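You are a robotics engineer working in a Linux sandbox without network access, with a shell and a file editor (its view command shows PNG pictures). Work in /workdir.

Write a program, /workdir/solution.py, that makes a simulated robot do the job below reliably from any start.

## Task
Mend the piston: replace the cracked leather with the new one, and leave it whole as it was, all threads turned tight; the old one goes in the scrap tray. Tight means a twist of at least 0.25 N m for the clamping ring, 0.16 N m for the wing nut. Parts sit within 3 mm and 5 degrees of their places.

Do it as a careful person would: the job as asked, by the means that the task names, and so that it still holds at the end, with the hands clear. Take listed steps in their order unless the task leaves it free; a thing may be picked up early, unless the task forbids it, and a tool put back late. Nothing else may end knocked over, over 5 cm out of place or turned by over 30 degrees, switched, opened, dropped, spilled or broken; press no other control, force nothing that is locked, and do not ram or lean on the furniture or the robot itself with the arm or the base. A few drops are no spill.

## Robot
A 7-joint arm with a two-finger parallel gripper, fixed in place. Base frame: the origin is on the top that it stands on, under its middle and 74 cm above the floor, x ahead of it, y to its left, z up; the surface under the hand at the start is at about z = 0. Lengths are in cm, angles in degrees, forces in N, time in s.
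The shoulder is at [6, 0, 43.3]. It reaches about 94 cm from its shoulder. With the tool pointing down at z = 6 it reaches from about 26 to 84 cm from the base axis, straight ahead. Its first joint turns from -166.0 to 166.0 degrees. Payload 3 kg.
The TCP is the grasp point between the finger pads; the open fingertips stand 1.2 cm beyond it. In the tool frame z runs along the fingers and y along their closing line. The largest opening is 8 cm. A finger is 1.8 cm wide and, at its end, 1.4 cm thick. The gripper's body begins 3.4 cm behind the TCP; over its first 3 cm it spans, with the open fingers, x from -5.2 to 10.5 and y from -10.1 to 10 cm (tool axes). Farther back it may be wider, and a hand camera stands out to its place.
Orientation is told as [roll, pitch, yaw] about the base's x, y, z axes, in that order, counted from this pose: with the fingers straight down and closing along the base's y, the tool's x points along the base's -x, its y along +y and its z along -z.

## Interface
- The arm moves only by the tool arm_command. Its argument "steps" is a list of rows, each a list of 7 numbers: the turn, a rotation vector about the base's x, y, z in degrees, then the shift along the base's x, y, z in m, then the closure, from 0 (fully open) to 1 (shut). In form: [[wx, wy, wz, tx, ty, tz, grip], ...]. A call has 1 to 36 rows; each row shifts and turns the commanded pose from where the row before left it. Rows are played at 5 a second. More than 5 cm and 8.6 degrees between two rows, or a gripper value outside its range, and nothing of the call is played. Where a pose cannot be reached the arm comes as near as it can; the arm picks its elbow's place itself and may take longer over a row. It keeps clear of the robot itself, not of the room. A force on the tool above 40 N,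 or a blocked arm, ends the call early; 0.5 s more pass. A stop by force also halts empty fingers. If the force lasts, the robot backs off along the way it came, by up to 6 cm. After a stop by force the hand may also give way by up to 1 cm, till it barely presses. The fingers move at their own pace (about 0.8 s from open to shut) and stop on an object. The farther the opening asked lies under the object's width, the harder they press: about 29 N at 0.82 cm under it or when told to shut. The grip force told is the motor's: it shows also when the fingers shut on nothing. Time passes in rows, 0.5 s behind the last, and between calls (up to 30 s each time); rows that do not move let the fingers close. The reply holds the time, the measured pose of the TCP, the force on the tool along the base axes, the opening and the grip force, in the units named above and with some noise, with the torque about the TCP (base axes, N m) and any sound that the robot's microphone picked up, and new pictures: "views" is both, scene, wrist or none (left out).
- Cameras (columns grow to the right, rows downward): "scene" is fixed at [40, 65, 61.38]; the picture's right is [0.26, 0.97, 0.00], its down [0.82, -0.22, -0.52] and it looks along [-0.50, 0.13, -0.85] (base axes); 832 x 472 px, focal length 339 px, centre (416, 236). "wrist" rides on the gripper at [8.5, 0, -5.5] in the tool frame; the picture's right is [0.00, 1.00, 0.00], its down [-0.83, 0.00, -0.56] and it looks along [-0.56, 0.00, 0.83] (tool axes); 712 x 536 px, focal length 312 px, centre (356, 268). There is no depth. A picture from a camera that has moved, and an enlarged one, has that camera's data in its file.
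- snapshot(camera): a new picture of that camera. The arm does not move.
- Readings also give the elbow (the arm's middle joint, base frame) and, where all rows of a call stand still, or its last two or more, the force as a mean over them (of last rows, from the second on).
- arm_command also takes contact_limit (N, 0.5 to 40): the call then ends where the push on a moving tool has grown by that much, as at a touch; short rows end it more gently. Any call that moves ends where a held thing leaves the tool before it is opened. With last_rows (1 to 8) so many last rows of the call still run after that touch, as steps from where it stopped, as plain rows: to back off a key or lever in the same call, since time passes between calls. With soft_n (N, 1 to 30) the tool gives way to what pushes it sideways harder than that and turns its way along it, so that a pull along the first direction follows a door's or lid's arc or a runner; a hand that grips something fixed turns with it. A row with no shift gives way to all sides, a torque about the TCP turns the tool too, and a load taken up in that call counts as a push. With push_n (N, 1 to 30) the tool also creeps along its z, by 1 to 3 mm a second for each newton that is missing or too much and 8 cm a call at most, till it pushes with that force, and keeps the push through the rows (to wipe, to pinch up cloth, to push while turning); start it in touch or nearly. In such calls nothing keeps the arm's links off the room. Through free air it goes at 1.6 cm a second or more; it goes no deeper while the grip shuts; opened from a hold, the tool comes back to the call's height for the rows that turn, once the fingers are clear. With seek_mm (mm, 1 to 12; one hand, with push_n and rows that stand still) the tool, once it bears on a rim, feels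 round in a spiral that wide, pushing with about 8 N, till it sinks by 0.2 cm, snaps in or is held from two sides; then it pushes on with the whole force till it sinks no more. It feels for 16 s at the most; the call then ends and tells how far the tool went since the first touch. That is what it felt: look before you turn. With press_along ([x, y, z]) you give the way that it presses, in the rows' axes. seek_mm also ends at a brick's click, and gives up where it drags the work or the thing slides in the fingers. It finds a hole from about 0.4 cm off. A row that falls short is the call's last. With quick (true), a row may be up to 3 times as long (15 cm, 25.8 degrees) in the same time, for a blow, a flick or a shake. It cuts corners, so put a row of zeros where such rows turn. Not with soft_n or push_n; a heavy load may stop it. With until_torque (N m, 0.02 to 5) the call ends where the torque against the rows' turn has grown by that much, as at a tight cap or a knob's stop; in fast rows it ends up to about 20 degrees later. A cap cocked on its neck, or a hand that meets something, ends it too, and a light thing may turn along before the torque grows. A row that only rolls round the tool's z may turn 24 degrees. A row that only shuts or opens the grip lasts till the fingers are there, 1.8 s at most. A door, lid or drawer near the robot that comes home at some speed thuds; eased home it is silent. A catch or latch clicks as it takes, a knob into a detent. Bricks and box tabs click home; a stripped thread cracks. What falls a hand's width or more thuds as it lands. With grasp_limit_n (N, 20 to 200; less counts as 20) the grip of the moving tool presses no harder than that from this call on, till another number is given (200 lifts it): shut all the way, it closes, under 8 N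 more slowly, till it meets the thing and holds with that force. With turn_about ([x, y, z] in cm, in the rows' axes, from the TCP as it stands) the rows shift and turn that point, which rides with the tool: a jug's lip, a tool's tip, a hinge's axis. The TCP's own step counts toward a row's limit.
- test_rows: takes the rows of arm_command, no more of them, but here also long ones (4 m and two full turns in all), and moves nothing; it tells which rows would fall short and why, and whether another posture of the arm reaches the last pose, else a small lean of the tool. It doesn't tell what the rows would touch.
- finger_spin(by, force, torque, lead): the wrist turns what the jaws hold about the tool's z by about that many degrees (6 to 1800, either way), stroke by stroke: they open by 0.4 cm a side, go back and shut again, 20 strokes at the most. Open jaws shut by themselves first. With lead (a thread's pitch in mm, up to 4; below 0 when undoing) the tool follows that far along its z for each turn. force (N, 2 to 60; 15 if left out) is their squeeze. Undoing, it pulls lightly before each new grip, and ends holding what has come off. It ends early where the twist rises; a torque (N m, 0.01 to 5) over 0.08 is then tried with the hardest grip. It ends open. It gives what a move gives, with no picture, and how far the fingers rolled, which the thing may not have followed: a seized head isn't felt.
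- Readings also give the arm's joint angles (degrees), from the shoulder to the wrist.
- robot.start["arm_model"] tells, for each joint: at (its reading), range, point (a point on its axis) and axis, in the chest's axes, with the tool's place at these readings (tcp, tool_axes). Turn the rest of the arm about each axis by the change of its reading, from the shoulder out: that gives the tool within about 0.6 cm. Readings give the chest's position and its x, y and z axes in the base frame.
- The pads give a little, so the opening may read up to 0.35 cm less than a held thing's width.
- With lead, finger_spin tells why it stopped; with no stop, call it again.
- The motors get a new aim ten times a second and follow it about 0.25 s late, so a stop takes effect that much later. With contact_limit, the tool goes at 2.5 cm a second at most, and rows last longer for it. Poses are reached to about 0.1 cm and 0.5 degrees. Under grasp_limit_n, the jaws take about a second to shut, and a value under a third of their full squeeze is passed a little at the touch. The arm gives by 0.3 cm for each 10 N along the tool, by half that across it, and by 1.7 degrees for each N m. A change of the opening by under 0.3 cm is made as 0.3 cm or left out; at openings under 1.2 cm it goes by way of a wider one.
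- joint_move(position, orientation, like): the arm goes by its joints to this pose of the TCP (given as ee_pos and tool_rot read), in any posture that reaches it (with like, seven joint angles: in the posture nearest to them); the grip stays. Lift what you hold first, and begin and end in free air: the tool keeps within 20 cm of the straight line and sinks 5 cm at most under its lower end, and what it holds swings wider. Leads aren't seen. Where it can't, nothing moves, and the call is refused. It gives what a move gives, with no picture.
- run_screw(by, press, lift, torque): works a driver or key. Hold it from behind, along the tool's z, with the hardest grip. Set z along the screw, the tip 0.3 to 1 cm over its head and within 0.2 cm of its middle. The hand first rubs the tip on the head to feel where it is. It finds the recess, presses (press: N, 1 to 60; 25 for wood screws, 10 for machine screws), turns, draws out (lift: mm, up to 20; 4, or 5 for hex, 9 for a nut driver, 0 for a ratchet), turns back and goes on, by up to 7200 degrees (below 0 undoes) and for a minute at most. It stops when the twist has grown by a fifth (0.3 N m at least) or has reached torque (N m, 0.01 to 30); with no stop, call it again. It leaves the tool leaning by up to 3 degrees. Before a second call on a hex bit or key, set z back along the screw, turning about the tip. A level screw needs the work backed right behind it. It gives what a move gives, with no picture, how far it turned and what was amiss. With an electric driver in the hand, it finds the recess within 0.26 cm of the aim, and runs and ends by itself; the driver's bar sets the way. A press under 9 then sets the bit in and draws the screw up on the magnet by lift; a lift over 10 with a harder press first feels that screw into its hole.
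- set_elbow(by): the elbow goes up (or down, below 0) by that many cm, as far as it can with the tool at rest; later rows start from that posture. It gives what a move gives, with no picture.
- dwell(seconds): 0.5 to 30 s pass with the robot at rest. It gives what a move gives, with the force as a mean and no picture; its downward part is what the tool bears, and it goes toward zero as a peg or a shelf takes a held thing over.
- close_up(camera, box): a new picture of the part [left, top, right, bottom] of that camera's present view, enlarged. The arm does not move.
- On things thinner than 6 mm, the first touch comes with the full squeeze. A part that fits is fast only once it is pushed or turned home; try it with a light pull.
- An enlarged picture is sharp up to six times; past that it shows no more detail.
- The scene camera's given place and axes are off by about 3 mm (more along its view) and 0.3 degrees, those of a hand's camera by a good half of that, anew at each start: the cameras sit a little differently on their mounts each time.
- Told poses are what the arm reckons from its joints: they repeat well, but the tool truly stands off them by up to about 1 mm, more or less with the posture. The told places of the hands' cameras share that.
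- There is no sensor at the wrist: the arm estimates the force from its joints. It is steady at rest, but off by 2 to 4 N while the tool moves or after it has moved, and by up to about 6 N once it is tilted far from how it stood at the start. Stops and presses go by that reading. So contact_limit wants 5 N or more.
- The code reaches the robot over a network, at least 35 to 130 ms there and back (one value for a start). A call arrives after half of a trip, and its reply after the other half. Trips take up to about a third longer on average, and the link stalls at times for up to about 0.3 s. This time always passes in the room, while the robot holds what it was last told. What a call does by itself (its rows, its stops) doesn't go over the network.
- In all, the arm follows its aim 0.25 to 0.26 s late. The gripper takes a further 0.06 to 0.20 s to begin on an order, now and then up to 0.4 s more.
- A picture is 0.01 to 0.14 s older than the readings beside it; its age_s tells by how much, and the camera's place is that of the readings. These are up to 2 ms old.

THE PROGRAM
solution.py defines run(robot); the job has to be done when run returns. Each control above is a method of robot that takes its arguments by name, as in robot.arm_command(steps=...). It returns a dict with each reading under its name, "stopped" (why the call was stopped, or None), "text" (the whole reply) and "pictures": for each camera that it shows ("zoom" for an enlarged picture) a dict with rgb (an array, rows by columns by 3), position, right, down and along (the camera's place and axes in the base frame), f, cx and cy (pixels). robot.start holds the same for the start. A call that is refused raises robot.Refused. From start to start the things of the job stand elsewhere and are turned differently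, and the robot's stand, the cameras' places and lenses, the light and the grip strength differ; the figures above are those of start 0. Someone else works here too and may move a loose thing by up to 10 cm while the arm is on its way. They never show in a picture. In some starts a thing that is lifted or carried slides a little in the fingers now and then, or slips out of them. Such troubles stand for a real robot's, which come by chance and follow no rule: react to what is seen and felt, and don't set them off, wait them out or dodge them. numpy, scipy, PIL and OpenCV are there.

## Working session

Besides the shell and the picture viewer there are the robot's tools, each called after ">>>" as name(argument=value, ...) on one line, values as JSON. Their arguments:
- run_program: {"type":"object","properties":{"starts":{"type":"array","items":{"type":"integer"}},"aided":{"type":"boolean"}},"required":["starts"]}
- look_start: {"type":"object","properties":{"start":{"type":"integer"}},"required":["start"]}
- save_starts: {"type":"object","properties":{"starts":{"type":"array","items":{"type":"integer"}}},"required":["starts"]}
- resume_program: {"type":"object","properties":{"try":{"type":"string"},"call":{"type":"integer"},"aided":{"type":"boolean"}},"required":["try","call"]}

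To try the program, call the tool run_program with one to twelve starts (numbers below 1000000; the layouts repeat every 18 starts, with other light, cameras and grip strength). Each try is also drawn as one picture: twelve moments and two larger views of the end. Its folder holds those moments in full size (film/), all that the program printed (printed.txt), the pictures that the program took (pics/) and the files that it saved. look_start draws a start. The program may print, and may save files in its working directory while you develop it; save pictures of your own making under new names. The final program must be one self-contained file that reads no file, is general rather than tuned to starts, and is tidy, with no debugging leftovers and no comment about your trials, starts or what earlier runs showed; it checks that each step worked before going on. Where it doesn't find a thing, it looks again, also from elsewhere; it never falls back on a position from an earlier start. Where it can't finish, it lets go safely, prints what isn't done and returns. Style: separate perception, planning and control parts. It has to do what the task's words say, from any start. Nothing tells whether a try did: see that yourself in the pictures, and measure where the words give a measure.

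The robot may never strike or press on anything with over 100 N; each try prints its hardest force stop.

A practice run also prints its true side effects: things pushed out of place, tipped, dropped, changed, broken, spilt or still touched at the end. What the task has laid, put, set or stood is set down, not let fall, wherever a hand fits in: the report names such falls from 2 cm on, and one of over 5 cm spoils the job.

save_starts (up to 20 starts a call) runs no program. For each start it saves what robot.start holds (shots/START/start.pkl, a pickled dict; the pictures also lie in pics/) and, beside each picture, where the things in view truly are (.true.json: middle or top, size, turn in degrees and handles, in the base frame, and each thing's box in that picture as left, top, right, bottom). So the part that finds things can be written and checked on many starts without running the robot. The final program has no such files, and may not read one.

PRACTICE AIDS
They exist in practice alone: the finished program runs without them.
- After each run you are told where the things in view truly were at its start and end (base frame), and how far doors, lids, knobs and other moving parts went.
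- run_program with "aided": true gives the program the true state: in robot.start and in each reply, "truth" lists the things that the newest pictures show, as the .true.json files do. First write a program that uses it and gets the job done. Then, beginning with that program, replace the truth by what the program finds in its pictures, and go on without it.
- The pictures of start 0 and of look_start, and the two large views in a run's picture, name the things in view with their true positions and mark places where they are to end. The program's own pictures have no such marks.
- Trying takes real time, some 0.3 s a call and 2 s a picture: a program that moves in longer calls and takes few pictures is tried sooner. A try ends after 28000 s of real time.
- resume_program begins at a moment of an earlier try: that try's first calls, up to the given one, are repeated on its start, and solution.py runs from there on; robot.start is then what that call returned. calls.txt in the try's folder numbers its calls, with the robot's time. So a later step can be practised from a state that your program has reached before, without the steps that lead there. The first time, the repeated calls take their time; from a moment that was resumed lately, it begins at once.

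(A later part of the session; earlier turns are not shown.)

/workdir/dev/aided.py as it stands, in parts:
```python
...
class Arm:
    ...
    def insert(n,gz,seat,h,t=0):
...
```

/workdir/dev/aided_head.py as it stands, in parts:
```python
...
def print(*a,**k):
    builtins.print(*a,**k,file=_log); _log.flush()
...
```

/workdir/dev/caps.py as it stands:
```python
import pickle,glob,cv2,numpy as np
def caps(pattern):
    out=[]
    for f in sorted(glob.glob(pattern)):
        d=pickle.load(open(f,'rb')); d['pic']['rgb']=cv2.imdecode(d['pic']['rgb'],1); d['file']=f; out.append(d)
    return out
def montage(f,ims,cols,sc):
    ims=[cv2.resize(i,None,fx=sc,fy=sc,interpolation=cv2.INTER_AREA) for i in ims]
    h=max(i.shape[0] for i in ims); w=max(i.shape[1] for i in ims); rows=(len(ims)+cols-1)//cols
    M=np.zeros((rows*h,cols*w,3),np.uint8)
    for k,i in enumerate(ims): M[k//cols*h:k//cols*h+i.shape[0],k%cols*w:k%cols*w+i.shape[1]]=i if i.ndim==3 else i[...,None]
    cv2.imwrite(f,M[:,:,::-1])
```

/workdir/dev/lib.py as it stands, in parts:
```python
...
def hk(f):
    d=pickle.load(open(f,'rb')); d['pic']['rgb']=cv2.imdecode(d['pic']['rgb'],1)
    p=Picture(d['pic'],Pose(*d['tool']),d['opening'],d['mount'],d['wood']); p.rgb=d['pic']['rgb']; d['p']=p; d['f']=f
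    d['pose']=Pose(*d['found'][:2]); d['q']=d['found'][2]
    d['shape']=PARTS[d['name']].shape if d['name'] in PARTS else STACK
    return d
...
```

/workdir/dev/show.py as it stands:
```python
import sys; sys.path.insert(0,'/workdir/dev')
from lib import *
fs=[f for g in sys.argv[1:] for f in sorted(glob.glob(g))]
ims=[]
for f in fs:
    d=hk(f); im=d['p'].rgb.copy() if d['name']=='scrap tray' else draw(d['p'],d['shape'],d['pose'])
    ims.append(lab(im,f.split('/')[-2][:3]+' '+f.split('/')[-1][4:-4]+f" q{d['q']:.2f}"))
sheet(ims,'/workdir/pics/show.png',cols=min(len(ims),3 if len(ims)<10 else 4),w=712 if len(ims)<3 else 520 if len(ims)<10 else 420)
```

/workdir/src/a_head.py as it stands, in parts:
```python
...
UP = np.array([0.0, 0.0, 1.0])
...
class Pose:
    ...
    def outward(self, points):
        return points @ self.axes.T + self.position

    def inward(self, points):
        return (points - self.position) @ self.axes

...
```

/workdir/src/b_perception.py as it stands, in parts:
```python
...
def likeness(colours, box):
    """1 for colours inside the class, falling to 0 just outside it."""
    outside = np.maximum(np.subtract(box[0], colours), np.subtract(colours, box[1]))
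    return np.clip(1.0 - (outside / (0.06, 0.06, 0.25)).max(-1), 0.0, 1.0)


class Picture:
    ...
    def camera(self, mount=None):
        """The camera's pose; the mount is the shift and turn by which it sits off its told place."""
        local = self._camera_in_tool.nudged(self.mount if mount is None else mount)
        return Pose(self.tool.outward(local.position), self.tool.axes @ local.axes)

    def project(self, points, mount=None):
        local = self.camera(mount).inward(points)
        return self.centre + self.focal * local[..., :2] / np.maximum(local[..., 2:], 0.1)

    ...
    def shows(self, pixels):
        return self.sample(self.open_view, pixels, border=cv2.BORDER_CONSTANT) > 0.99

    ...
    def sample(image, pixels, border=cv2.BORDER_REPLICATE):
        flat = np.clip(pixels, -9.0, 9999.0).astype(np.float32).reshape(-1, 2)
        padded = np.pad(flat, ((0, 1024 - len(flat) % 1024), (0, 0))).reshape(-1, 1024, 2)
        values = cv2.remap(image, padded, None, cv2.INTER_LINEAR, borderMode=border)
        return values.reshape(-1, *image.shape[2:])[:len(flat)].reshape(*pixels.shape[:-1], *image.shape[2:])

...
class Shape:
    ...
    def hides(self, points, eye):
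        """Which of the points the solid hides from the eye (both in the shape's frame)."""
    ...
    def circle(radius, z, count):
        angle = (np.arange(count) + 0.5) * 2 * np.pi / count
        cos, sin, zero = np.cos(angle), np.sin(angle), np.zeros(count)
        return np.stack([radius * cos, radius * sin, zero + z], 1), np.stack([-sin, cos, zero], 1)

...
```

```bash
cd /workdir; cat > dev/t5.py <<'EOF'
import sys; sys.path.insert(0,'dev')
from lib import *
import collections
rows=collections.defaultdict(list)
for f in [f for g in sys.argv[1:] for f in sorted(glob.glob(g))]:
    if 'tray' in f or 'piston' in f: continue
    d=hk(f); t=d['truth'].get(d['name'])
    if not t or 'centre' not in t: continue
    pose=d['pose']; sh=d['shape']; p=d['p']
    if np.linalg.norm(pose.outward(UP*t['size'][2]/2)-t['centre'])>0.4: continue
    eye=pose.inward(p.camera().position)
    for k,(pts,(_,_,col)) in enumerate(zip(sh.face_points,sh.faces)):
        pts=pts[~sh.hides(pts,eye)]; px=p.project(pose.outward(pts)); px=px[p.shows(px)]
        if len(px)>3:
            c=p.sample(p.colour,px); rgb=p.sample(p.rgb,px)
            rows[d['name']].append((likeness(c,col).mean(),np.median(c,0),np.median(rgb,0),k,f[5:],d['q']))
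for n,v in rows.items():
    print(n,len(v),'like pct',np.percentile([x[0] for x in v],[0,5,25,50]).round(2))
    c=np.array([x[1] for x in v]); print('   lo',np.percentile(c,1,0),'hi',np.percentile(c,99,0))
    for x in sorted(v,key=lambda x:x[0])[:8]:
        if x[0]<0.6: print('     ',round(x[0],2),x[1].round(2),x[2],x[3],x[4],round(x[5],2))
EOF
python3 dev/t5.py 'runs/023*/cap_*'
```

```text
new leather 132 like pct [0.77 0.92 1.   1.  ]
   lo [ 0.108 -0.206 -0.634] hi [ 0.222 -0.057  0.045]
wing nut 49 like pct [0.89 0.98 1.   1.  ]
   lo [-0.245  0.22  -0.785] hi [-0.118  0.374  0.708]
valve weight 98 like pct [0.79 0.84 0.94 1.  ]
   lo [-0.225  0.309 -0.973] hi [-0.188  0.358 -0.297]
valve rubber 96 like pct [0.83 0.85 0.92 1.  ]
   lo [ 0.597  0.014 -0.928] hi [ 0.693  0.117 -0.506]
clamping ring 118 like pct [0.32 0.44 0.59 0.88]
   lo [-0.187 -0.757 -1.348] hi [ 0.15  -0.019  0.614]
      0.32 [-0.17 -0.    0.59] [249.  239.5 149.5] 1 023_start11/cap_369_locate_on_rod_ring.pkl 0.49
      0.33 [-0.19  0.01  0.59] [255.  250.5 157.5] 1 023_start11/cap_366_locate_on_rod_ring.pkl 0.5
      0.37 [ 0.15 -0.73 -1.3 ] [50.5 31.5  6. ] 0 023_start8/cap_277_locate_held_ring.pkl 0.55
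      0.39 [-0.15 -0.14  0.62] [252.  240.5 152.5] 1 023_start4/cap_397_locate_on_rod_ring.pkl 0.53
      0.39 [-0.17 -0.14  0.61] [254.  248.5 158. ] 1 023_start4/cap_394_locate_on_rod_ring.pkl 0.53
      0.44 [-0.2  -0.12  0.59] [254.5 251.5 154. ] 0 023_start11/cap_366_locate_on_rod_ring.pkl 0.5
      0.44 [ 0.12 -0.67 -1.31] [46.5 32.   7.5] 1 023_start4/cap_292_locate_held_ring.pkl 0.63
      0.44 [ 0.15 -0.68 -1.44] [41.5 26.   5. ] 1 023_start8/cap_277_locate_held_ring.pkl 0.55
cracked leather 69 like pct [0.75 0.77 0.88 0.95]
   lo [-0.166  0.284 -1.22 ] hi [-0.128  0.321 -0.746]
```

```bash
cd /workdir; cat > dev/t6.py <<'EOF'
import sys; sys.path.insert(0,'dev')
from lib import *
C=[]
for f in sorted(glob.glob('runs/02[0-9]*/cap_*ring.pkl')):
    d=hk(f); t=d['truth'].get(d['name'])
    if not t or 'centre' not in t: continue
    pose=d['pose']; sh=d['shape']; p=d['p']
    if np.linalg.norm(pose.outward(UP*t['size'][2]/2)-t['centre'])>0.4: continue
    eye=pose.inward(p.camera().position)
    for k,(pts,(_,_,col)) in enumerate(zip(sh.face_points,sh.faces)):
        pts=pts[~sh.hides(pts,eye)]; px=p.project(pose.outward(pts)); px=px[p.shows(px)]
        if len(px)>3: C.append(np.c_[p.sample(p.colour,px),p.sample(p.rgb,px)])
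C=np.vstack(C)
im=np.full((500,1000,3),60,np.uint8)
for c in C:
    col=tuple(int(x) for x in c[3:][::-1])
    cv2.circle(im,(int(250+c[0]*400),int(150-c[2]*130)),2,col,-1)
    cv2.circle(im,(int(850+c[1]*250),int(150-c[2]*130)),2,col,-1)
for v in np.arange(-0.6,0.61,0.2): cv2.line(im,(int(250+v*400),490),(int(250+v*400),500),(255,255,255)); cv2.putText(im,f'{v:.1f}',(int(235+v*400),485),0,0.4,(255,255,255))
for v in np.arange(-1.2,0.61,0.2): cv2.putText(im,f'{v:.1f}',(int(835+v*250),485),0,0.4,(255,255,255))
for v in np.arange(-2.5,1.1,0.5): cv2.putText(im,f'{v:.1f}',(500,int(155-v*130)),0,0.4,(255,255,255))
cv2.imwrite('pics/ringcol.png',im)
EOF
python3 dev/t6.py; python3 dev/show.py 'runs/023_start11/cap_36*ring*' 'runs/023_start8/cap_277*' 'runs/023_start4/cap_29*ring*' 'runs/023_start4/cap_39*ring*' | tail -3
```

```text
(no output)
```

View /workdir/pics/ringcol.png

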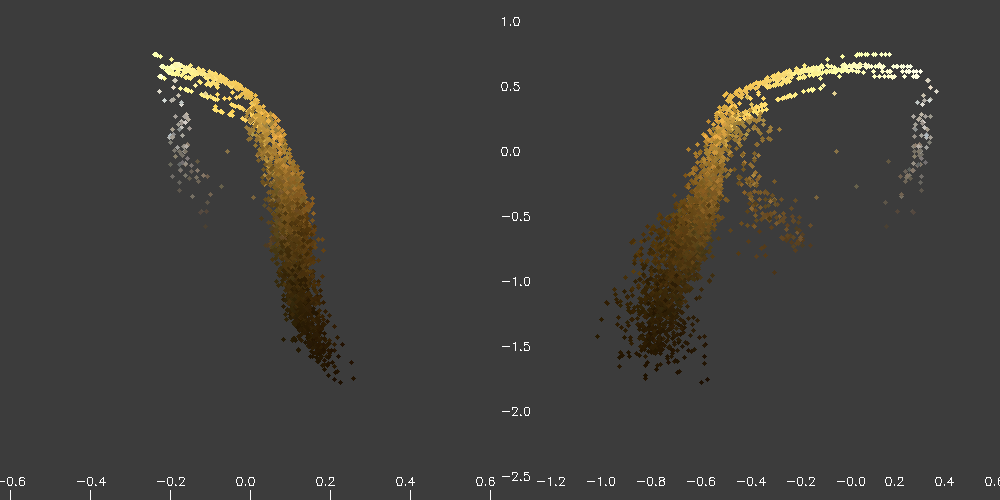

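View /workdir/pics/show.png

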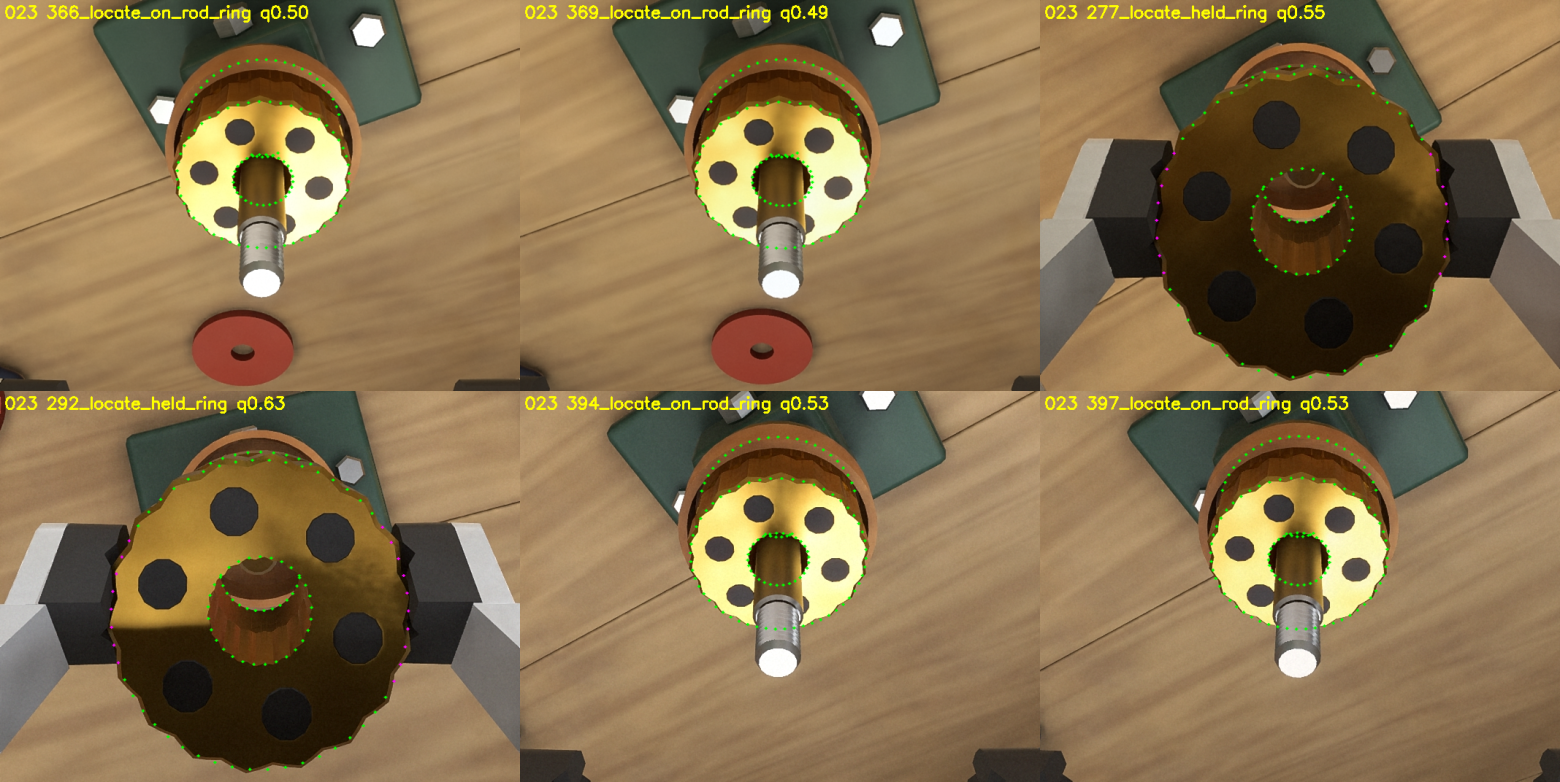

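```bash
cd /workdir; grep -h "lower<park" runs/023*/log.txt | cut -c1-230 | sed 's/the force on the tool/F/' | awk '{$2="";print}' | head -60
```

```text
92  t 161.5 [32.33, 34.0, 1.4] [-0.1, 0.1, 46.5] F [-0.1, -0.3, 0.5] Mz -0.09 w 1.95 held [-0.12, -0.12, 0.2] z1.2 y-133.0 t0 in row 17: F changed by as much as was ask
109  t 189.7 [36.84, 44.48, 1.46] [0.1, 0.0, 36.5] F [1.1, -0.7, 1.5] Mz 0.06 w 3.98 held [-0.14, -0.08, 0.66] z0.8 y36.0 t0 in row 16: F changed by as much as was ask
126  t 218.5 [23.26, 29.45, 1.27] [0.2, 0.0, 55.8] F [-0.4, 1.1, 0.6] Mz -0.16 w 5.25 held [-0.12, -0.09, 0.97] z0.3 y55.0 t0 in row 16: F changed by as much as was ask
214  t 394.0 [38.47, 53.54, 2.28] [0.0, 40.1, 24.9] F [-0.1, 2.3, -0.4] Mz -0.03 w 4.78 held [-0.57, -0.05, 0.67] z1.4 y-20.0 t0 in row 17: F changed by as much as was ask
92  t 160.2 [54.08, 11.06, 1.48] [-0.1, -0.1, -0.2] F [-0.5, 1.1, 0.1] Mz 0.15 w 1.94 held [0.08, 0.04, 0.28] z1.2 y180.0 t0 in row 16: F changed by as much as was ask
109  t 188.9 [45.13, 6.63, 1.31] [0.1, -0.1, 13.1] F [-1.4, 0.4, -0.1] Mz 0.21 w 3.97 held [0.13, -0.0, 0.51] z0.8 y13.0 t0 in row 18: F changed by as much as was ask
126  t 219.1 [58.58, 18.5, 1.29] [0.2, -0.1, 22.8] F [-0.9, 1.7, 0.3] Mz 0.13 w 5.22 held [0.08, 0.03, 0.99] z0.3 y23.0 t1 in row 16: F changed by as much as was ask
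218  t 403.5 [34.49, 9.58, 2.16] [-0.1, 40.0, 156.9] F [-1.9, 2.5, 0.1] Mz 0.05 w 4.86 held [-0.49, -0.02, 0.58] z1.4 y177.0 t0 in row 17: F changed by as much as was ask
89  t 152.4 [58.99, 5.92, 1.43] [-0.3, 0.1, -0.1] F [0.6, 0.8, 2.2] Mz 0.19 w 1.94 held [-0.01, -0.02, 0.23] z1.2 y-179.0 t0 in row 17: F changed by as much as was ask
106  t 180.4 [48.44, 1.4, 1.42] [0.0, 0.2, 42.8] F [-0.4, -1.1, 2.7] Mz 0.11 w 3.98 held [0.03, 0.03, 0.62] z0.8 y43.0 t0 in row 16: F changed by as much as was ask
123  t 209.5 [54.43, 32.92, 1.24] [0.1, -0.2, 45.1] F [0.3, -1.1, 2.6] Mz 0.12 w 5.24 held [0.04, 0.01, 0.94] z0.3 y45.0 t1 in row 16: F changed by as much as was ask
215  t 387.2 [37.93, 2.93, 2.25] [0.1, 39.9, 99.0] F [-0.9, 1.2, 0.1] Mz 0.04 w 4.91 held [-0.45, 0.05, 0.73] z1.4 y105.0 t0 in row 17: F changed by as much as was ask
89  t 155.2 [52.41, -3.56, 1.32] [0.0, -0.1, 0.0] F [-1.8, 0.1, 2.5] Mz -0.02 w 1.95 held [0.01, 0.06, 0.12] z1.2 y-179.0 t0 in row 16: F changed by as much as was ask
106  t 184.4 [63.01, -3.45, 1.47] [0.1, 0.0, 37.8] F [0.0, 1.2, 0.5] Mz -0.1 w 3.98 held [-0.1, -0.02, 0.67] z0.8 y38.0 t0 in row 17: F changed by as much as was ask
123  t 213.6 [68.95, 24.97, 1.23] [0.2, -0.1, 32.8] F [0.8, 0.6, 0.6] Mz -0.1 w 5.23 held [-0.06, -0.01, 0.93] z0.3 y33.0 t0 in row 17: F changed by as much as was ask
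217  t 401.4 [58.54, -12.51, 2.17] [0.1, 40.1, -25.1] F [0.2, 0.3, 1.4] Mz -0.04 w 4.8 held [-0.47, -0.01, 0.62] z1.4 y-10.0 t0 in row 17: F changed by as much as was ask
89  t 158.5 [59.04, 6.04, 1.32] [0.0, 0.0, -0.1] F [-1.7, -1.5, -0.1] Mz 0.13 w 1.95 held [0.04, -0.04, 0.12] z1.2 y-178.0 t0 in row 17: F changed by as much as was ask
106  t 186.3 [48.54, 1.5, 1.34] [0.0, 0.0, 5.3] F [-1.6, -0.9, 0.5] Mz 0.23 w 3.97 held [0.04, 0.0, 0.54] z0.8 y5.0 t0 in row 17: F changed by as much as was ask
123  t 214.9 [63.53, 15.03, 1.25] [0.0, 0.2, 18.2] F [-1.0, -1.1, -1.4] Mz 0.09 w 5.22 held [0.03, -0.02, 0.95] z0.3 y18.0 t0 in row 16: F passed its limit at 40 N (the
217  t 410.0 [38.06, 3.12, 2.28] [0.1, 40.2, 98.8] F [0.2, 1.0, -1.8] Mz 0.03 w 4.77 held [-0.4, -0.01, 0.82] z1.4 y144.0 t0 in row 16: F changed by as much as was ask
93  t 160.7 [58.93, 10.98, 1.55] [0.2, -0.1, -0.2] F [1.7, 1.4, 2.1] Mz 0.0 w 1.93 held [-0.17, 0.02, 0.35] z1.2 y-180.0 t0 in row 16: F changed by as much as was ask
122  t 205.9 [48.47, 6.47, 1.48] [0.1, -0.1, 12.2] F [1.3, -2.2, 4.0] Mz 0.07 w 3.97 held [-0.03, 0.02, 0.68] z0.8 y12.0 t0 in row 16: F changed by as much as was ask
139  t 235.1 [37.94, 7.93, 1.23] [-0.2, -0.1, 9.8] F [-0.2, -1.2, 1.2] Mz -0.1 w 5.23 held [0.05, -0.02, 0.83] z0.4 y10.0 t0 in row 16: F changed by as much as was ask
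223  t 413.3 [66.51, 18.41, 2.14] [0.1, 40.0, -17.2] F [1.3, -1.1, -1.8] Mz 0.06 w 4.81 held [-0.4, -0.04, 0.63] z1.4 y-64.0 t0 in row 17: F changed by as much as was ask
122  t 204.2 [59.49, -7.06, 1.85] [-0.1, -0.1, 33.4] F [0.4, -1.9, 1.1] Mz 0.25 w 3.92 held [-0.04, 0.05, 1.05] z0.8 y33.0 t0 in row 15: F changed by as much as was ask
139  t 234.3 [65.4, 0.46, 1.19] [0.0, -0.1, 33.9] F [1.1, -1.4, 2.2] Mz 0.1 w 5.24 held [-0.16, 0.06, 0.89] z0.3 y35.0 t0 in row 17: F changed by as much as was ask
233  t 424.9 [53.46, -16.16, 2.97] [0.3, 40.1, -30.1] F [-0.6, 1.7, -1.3] Mz 0.35 w 4.79 held [-0.5, 0.07, 0.59] z2.2 y-15.0 t0 in row 14: F changed by as much as was ask
90  t 158.6 [47.68, 6.47, 1.43] [0.1, 0.2, 0.1] F [-2.4, 0.0, 4.0] Mz -0.14 w 1.94 held [0.08, -0.07, 0.23] z1.2 y-179.0 t0 in row 16: F changed by as much as was ask
107  t 186.6 [59.66, 8.0, 1.44] [0.0, 0.2, -17.9] F [-0.5, -0.4, 0.3] Mz 0.08 w 3.97 held [0.05, -0.02, 0.64] z0.8 y-18.0 t0 in row 16: F changed by as much as was ask
124  t 215.6 [55.16, -0.94, 1.25] [0.1, 0.1, 2.2] F [-1.9, -0.3, 0.5] Mz 0.03 w 5.22 held [0.06, -0.06, 0.95] z0.3 y2.0 t0 in row 16: F changed by as much as was ask
218  t 411.6 [70.15, 7.86, 2.21] [0.1, 40.0, -42.2] F [-0.5, 1.2, -1.4] Mz 0.04 w 4.78 held [-0.36, 0.0, 0.75] z1.4 y3.0 t0 in row 17: F changed by as much as was ask
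94  t 169.1 [48.97, 34.96, 1.42] [-0.2, 0.2, -0.1] F [-0.6, -1.0, 2.5] Mz -0.08 w 1.95 held [0.07, 0.04, 0.22] z1.2 y-179.0 t0 in row 17: F changed by as much as was ask
111  t 199.1 [44.52, 8.12, 1.45] [0.1, 0.0, 52.6] F [0.5, 1.4, 2.8] Mz -0.03 w 3.98 held [0.03, 0.0, 0.65] z0.8 y52.0 t0 in row 17: F changed by as much as was ask
128  t 230.1 [35.5, 6.54, 1.24] [0.0, 0.0, 53.4] F [-0.4, -0.4, 1.3] Mz -0.03 w 5.25 held [0.03, -0.02, 0.84] z0.4 y53.0 t0 in row 17: F changed by as much as was ask
224  t 424.9 [49.14, 15.56, 2.24] [-0.1, 40.1, 8.1] F [-3.3, 0.6, -0.2] Mz -0.03 w 4.83 held [-0.44, 0.06, 0.73] z1.4 y-5.0 t0 in row 17: F changed by as much as was ask
93  t 168.5 [47.5, -3.54, 1.38] [0.0, -0.1, -0.4] F [-2.8, 0.4, 0.8] Mz 0.0 w 1.95 held [0.0, 0.04, 0.18] z1.2 y-179.0 t0 in row 17: F changed by as much as was ask
110  t 197.4 [68.54, 11.41, 1.37] [-0.1, 0.0, 13.8] F [-1.8, 1.0, 1.7] Mz -0.12 w 3.98 held [-0.06, -0.02, 0.57] z0.8 y14.0 t0 in row 16: F changed by as much as was ask
127  t 227.3 [56.54, -9.57, 1.26] [0.2, -0.2, 0.6] F [-0.2, 2.5, 3.5] Mz -0.19 w 5.23 held [-0.06, 0.07, 0.96] z0.3 y1.0 t1 in row 17: F changed by as much as was ask
221  t 427.6 [46.17, -14.11, 2.29] [-0.1, 40.2, -15.7] F [-2.2, 2.5, -3.2] Mz 0.15 w 4.8 held [-0.38, -0.04, 0.71] z1.5 y29.0 t0 in row 17: F changed by as much as was ask
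92  t 166.2 [47.41, -8.57, 1.38] [-0.1, 0.1, 0.1] F [0.5, 0.7, 1.1] Mz 0.11 w 1.96 held [-0.09, 0.07, 0.18] z1.2 y180.0 t0 in row 17: F changed by as much as was ask
109  t 196.3 [59.52, -7.02, 1.35] [0.1, 0.0, 26.0] F [0.2, -1.0, 0.9] Mz 0.06 w 3.96 held [-0.08, -0.02, 0.55] z0.8 y26.0 t0 in row 18: F changed by as much as was ask
126  t 226.4 [60.95, 22.87, 1.23] [0.1, 0.0, 18.6] F [0.0, -2.3, 0.2] Mz 0.06 w 5.22 held [-0.06, 0.01, 0.93] z0.3 y19.0 t0 in row 17: F passed its limit at 40 N (the
218  t 421.4 [67.08, -1.09, 2.29] [0.0, 39.8, 17.8] F [1.8, -5.3, -2.6] Mz -0.37 w 4.77 held [-0.44, 0.05, 0.8] z1.4 y33.0 t0 in row 17: F changed by as much as was ask
95  t 172.1 [44.61, 6.39, 1.34] [-0.1, 0.0, 0.1] F [-0.8, -0.2, 5.2] Mz -0.14 w 1.94 held [0.01, 0.01, 0.14] z1.2 y-180.0 t0 in row 17: F changed by as much as was ask
113  t 203.1 [35.58, 6.47, 1.37] [0.2, -0.2, 31.2] F [0.1, 0.1, 7.7] Mz -0.06 w 3.98 held [-0.03, 0.01, 0.57] z0.8 y31.0 t0 in row 17: F changed by as much as was ask
130  t 234.0 [55.04, 4.96, 1.17] [-0.1, 0.0, 39.5] F [2.2, -0.4, 2.7] Mz -0.23 w 5.24 held [0.13, -0.1, 0.87] z0.3 y39.0 t0 in row 17: F changed by as much as was ask
224  t 429.9 [50.58, 33.49, 2.08] [0.0, 40.0, 77.6] F [-0.6, 0.7, -0.5] Mz 0.05 w 4.79 held [-0.3, -0.06, 0.64] z1.4 y92.0 t0 in row 18: F changed by as much as was ask
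```

```bash
cd /workdir; grep -H -B1 "slipped" runs/023*/log.txt | cut -c1-250 | sed 's/runs.023_//; s/log.txt//'; grep -H "!!MOVED" runs/023*/log.txt | sed 's/runs.023_//; s/log.txt//' | awk '{ if ($0 !~ /(1[5-9]|2[0-9])\.[0-9]\] tilt/ && $0 !~ /(1[5-9]|2[0-9])\.[0-9]\] ->/) print}' | cut -c1-150
```

```text
start3/-106 rise<rise_clear<lift_off t 180.6 [46.91, 23.02, 15.45] [0.1, -0.1, 0.2] F [0.7, -0.7, -0.5] Mz -0.16 w 2.42 held [-0.18, -0.13, 5.05] z10.4 y-1.0 t0 in row 10: the held thing left the tool; the commanded pose is
start3/:  !!SETBACK the part slipped from the fingers [47.1, 22.9, 10.4] yaw -1.0 tilt 0
--
start4/-87 rise<rise_clear<lift_off t 149.7 [51.95, 7.85, 16.08] [0.0, 0.1, -179.3] F [1.8, -2.5, -0.1] Mz 0.0 w 0.0 held [0.05, -0.15, 2.18] z13.9 y-3.0 t0 in row 5: the held thing left the tool; the commanded pose is 
start4/:  !!SETBACK the part slipped from the fingers [52.0, 8.0, 13.9] yaw -3.0 tilt 0
--
start4/-100 move_freely<travel<park t 170.0 [47.43, -8.59, 19.39] [-0.1, 0.3, -2.2] F [0.0, -2.2, 0.0] Mz 0.17 w 0.0 held [-0.49, 2.04, 18.18] z1.2 y5.0 t0 in row 7: the held thing left the tool; the commanded pose is  heard: thud
start4/:  !!SETBACK the part slipped from the fingers [47.9, -6.6, 1.2] yaw 5.0 tilt 0
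start4/:  !!MOVED clamping ring [ 53.5 -16.1   2.2] -> [ 53.4 -15.9   1.4] tilt 0
start5/:  !!MOVED clamping ring [70.   8.   1.4] -> [75.   4.4  1.4] tilt 0
start5/:  !!MOVED clamping ring [75.   4.3  1.4] -> [77.9  2.3  1.4] tilt 0
start6/:  !!MOVED new leather [57.4  8.9  0.9] -> [60.  12.9  0.9] tilt 0
start9/:  !!MOVED clamping ring [50.6 33.3  1.4] -> [53.8 38.7  1.4] tilt 0
```

```bash
cd /workdir; for s in 0 5 9; do echo == $s; grep -E "tighten|STEP fit" runs/023_start$s/log.txt | awk '/STEP/{print; next}{for(i=1;i<=NF;i++) if($i=="Mz") m=$(i+1); h=$10; printf "%s%s/%s ", ($2 ~ /^open/ ? "o:" : ($2 ~ /^grip/ ? "g:" : "")), h, m} ' | tr -d ']' | cut -c1-1500 | grep -v -E "^STEP fit (new|valve)" ; done
```

```text
== 0
STEP fit clamping ring
45.1/0.11 o:45.2/0.06 g:45.2/0.08 37.1/-0.02 28.9/0.02 21.0/0.1 18.0/-0.05 9.9/-0.21 8.2/-0.15 95.4/0.08 o:95.4/0.06 g:95.2/0.19 92.4/0.08 84.4/0.04 76.0/0.09 68.0/0.29 65.2/0.17 62.1/0.25 59.2/0.28 56.5/0.31 53.4/0.39 o:53.4/0.11 g:53.4/-0.04 46.5/0.69 o:45.5/0.01 STEP fit valve rubber
STEP fit wing nut
83.3/-0.09 o:83.3/-0.11 g:83.3/-0.1 75.3/-0.04 67.3/0.0 59.5/0.3 o:59.0/0.12 g:59.0/0.14 51.7/0.19 46.6/0.29 -136.3/0.31 o:-136.8/0.05 g:-136.8/0.05 -144.3/0.13 -152.6/0.05 -160.6/-0.07 -168.5/-0.04 -174.7/1.31 o:-176.7/0.07 
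== 5
STEP fit clamping ring
-5.9/0.0 o:-5.8/0.02 g:-5.9/-0.05 -13.9/0.0 -21.9/0.08 -30.4/-0.03 -38.3/0.09 -40.7/0.27 -42.7/0.22 45.1/0.4 o:44.4/0.0 g:44.4/0.05 36.6/0.07 29.5/0.56 o:28.5/0.09 g:28.5/0.1 21.9/0.71 o:20.0/-0.05 STEP fit valve rubber
STEP fit wing nut
36.3/0.04 o:36.2/-0.07 g:36.2/-0.07 28.7/0.02 21.0/0.08 17.9/0.16 15.0/0.23 12.3/0.19 9.3/0.18 6.2/0.32 o:6.2/0.08 g:6.2/0.07 0.6/0.43 o:0.6/0.13 g:0.6/0.14 177.0/0.25 o:176.5/-0.02 g:176.5/-0.01 169.0/0.2 166.1/0.32 o:165.6/-0.06 g:165.6/-0.05 158.1/0.14 154.7/0.2 151.6/0.08 148.8/0.06 145.7/0.08 143.2/0.46 o:143.2/0.13 g:143.3/0.15 137.9/1.72 o:134.6/0.01 
== 9
STEP fit clamping ring
24.1/-0.14 o:24.1/-0.12 g:24.2/-0.11 16.2/-0.08 8.1/-0.19 0.4/-0.04 -2.6/0.13 -5.7/0.02 -8.9/-0.05 -12.0/-0.07 -12.9/-0.08 74.1/0.0 o:74.1/-0.07 g:74.2/-0.17 66.3/0.1 63.5/0.06 60.5/0.24 57.9/0.25 55.3/0.66 o:54.1/-0.18 STEP fit valve rubber
STEP fit wing nut
36.5/-0.16 o:36.2/-0.07 g:36.2/-0.07 29.1/-0.25 21.1/-0.2 13.1/0.07 10.5/0.04 7.5/-0.05 4.5/0.09 o:4.5/-0.17 g:4.5/-0.14 0.4/0.14 177.3/0.03 o:176.8/-0.08 g:177.0/-0.14 169.5/-0.09 160.9/-0.19 153.2/-0.31 145.0/-0.39 139.1/0.84 o:136.8/-0.26 
```

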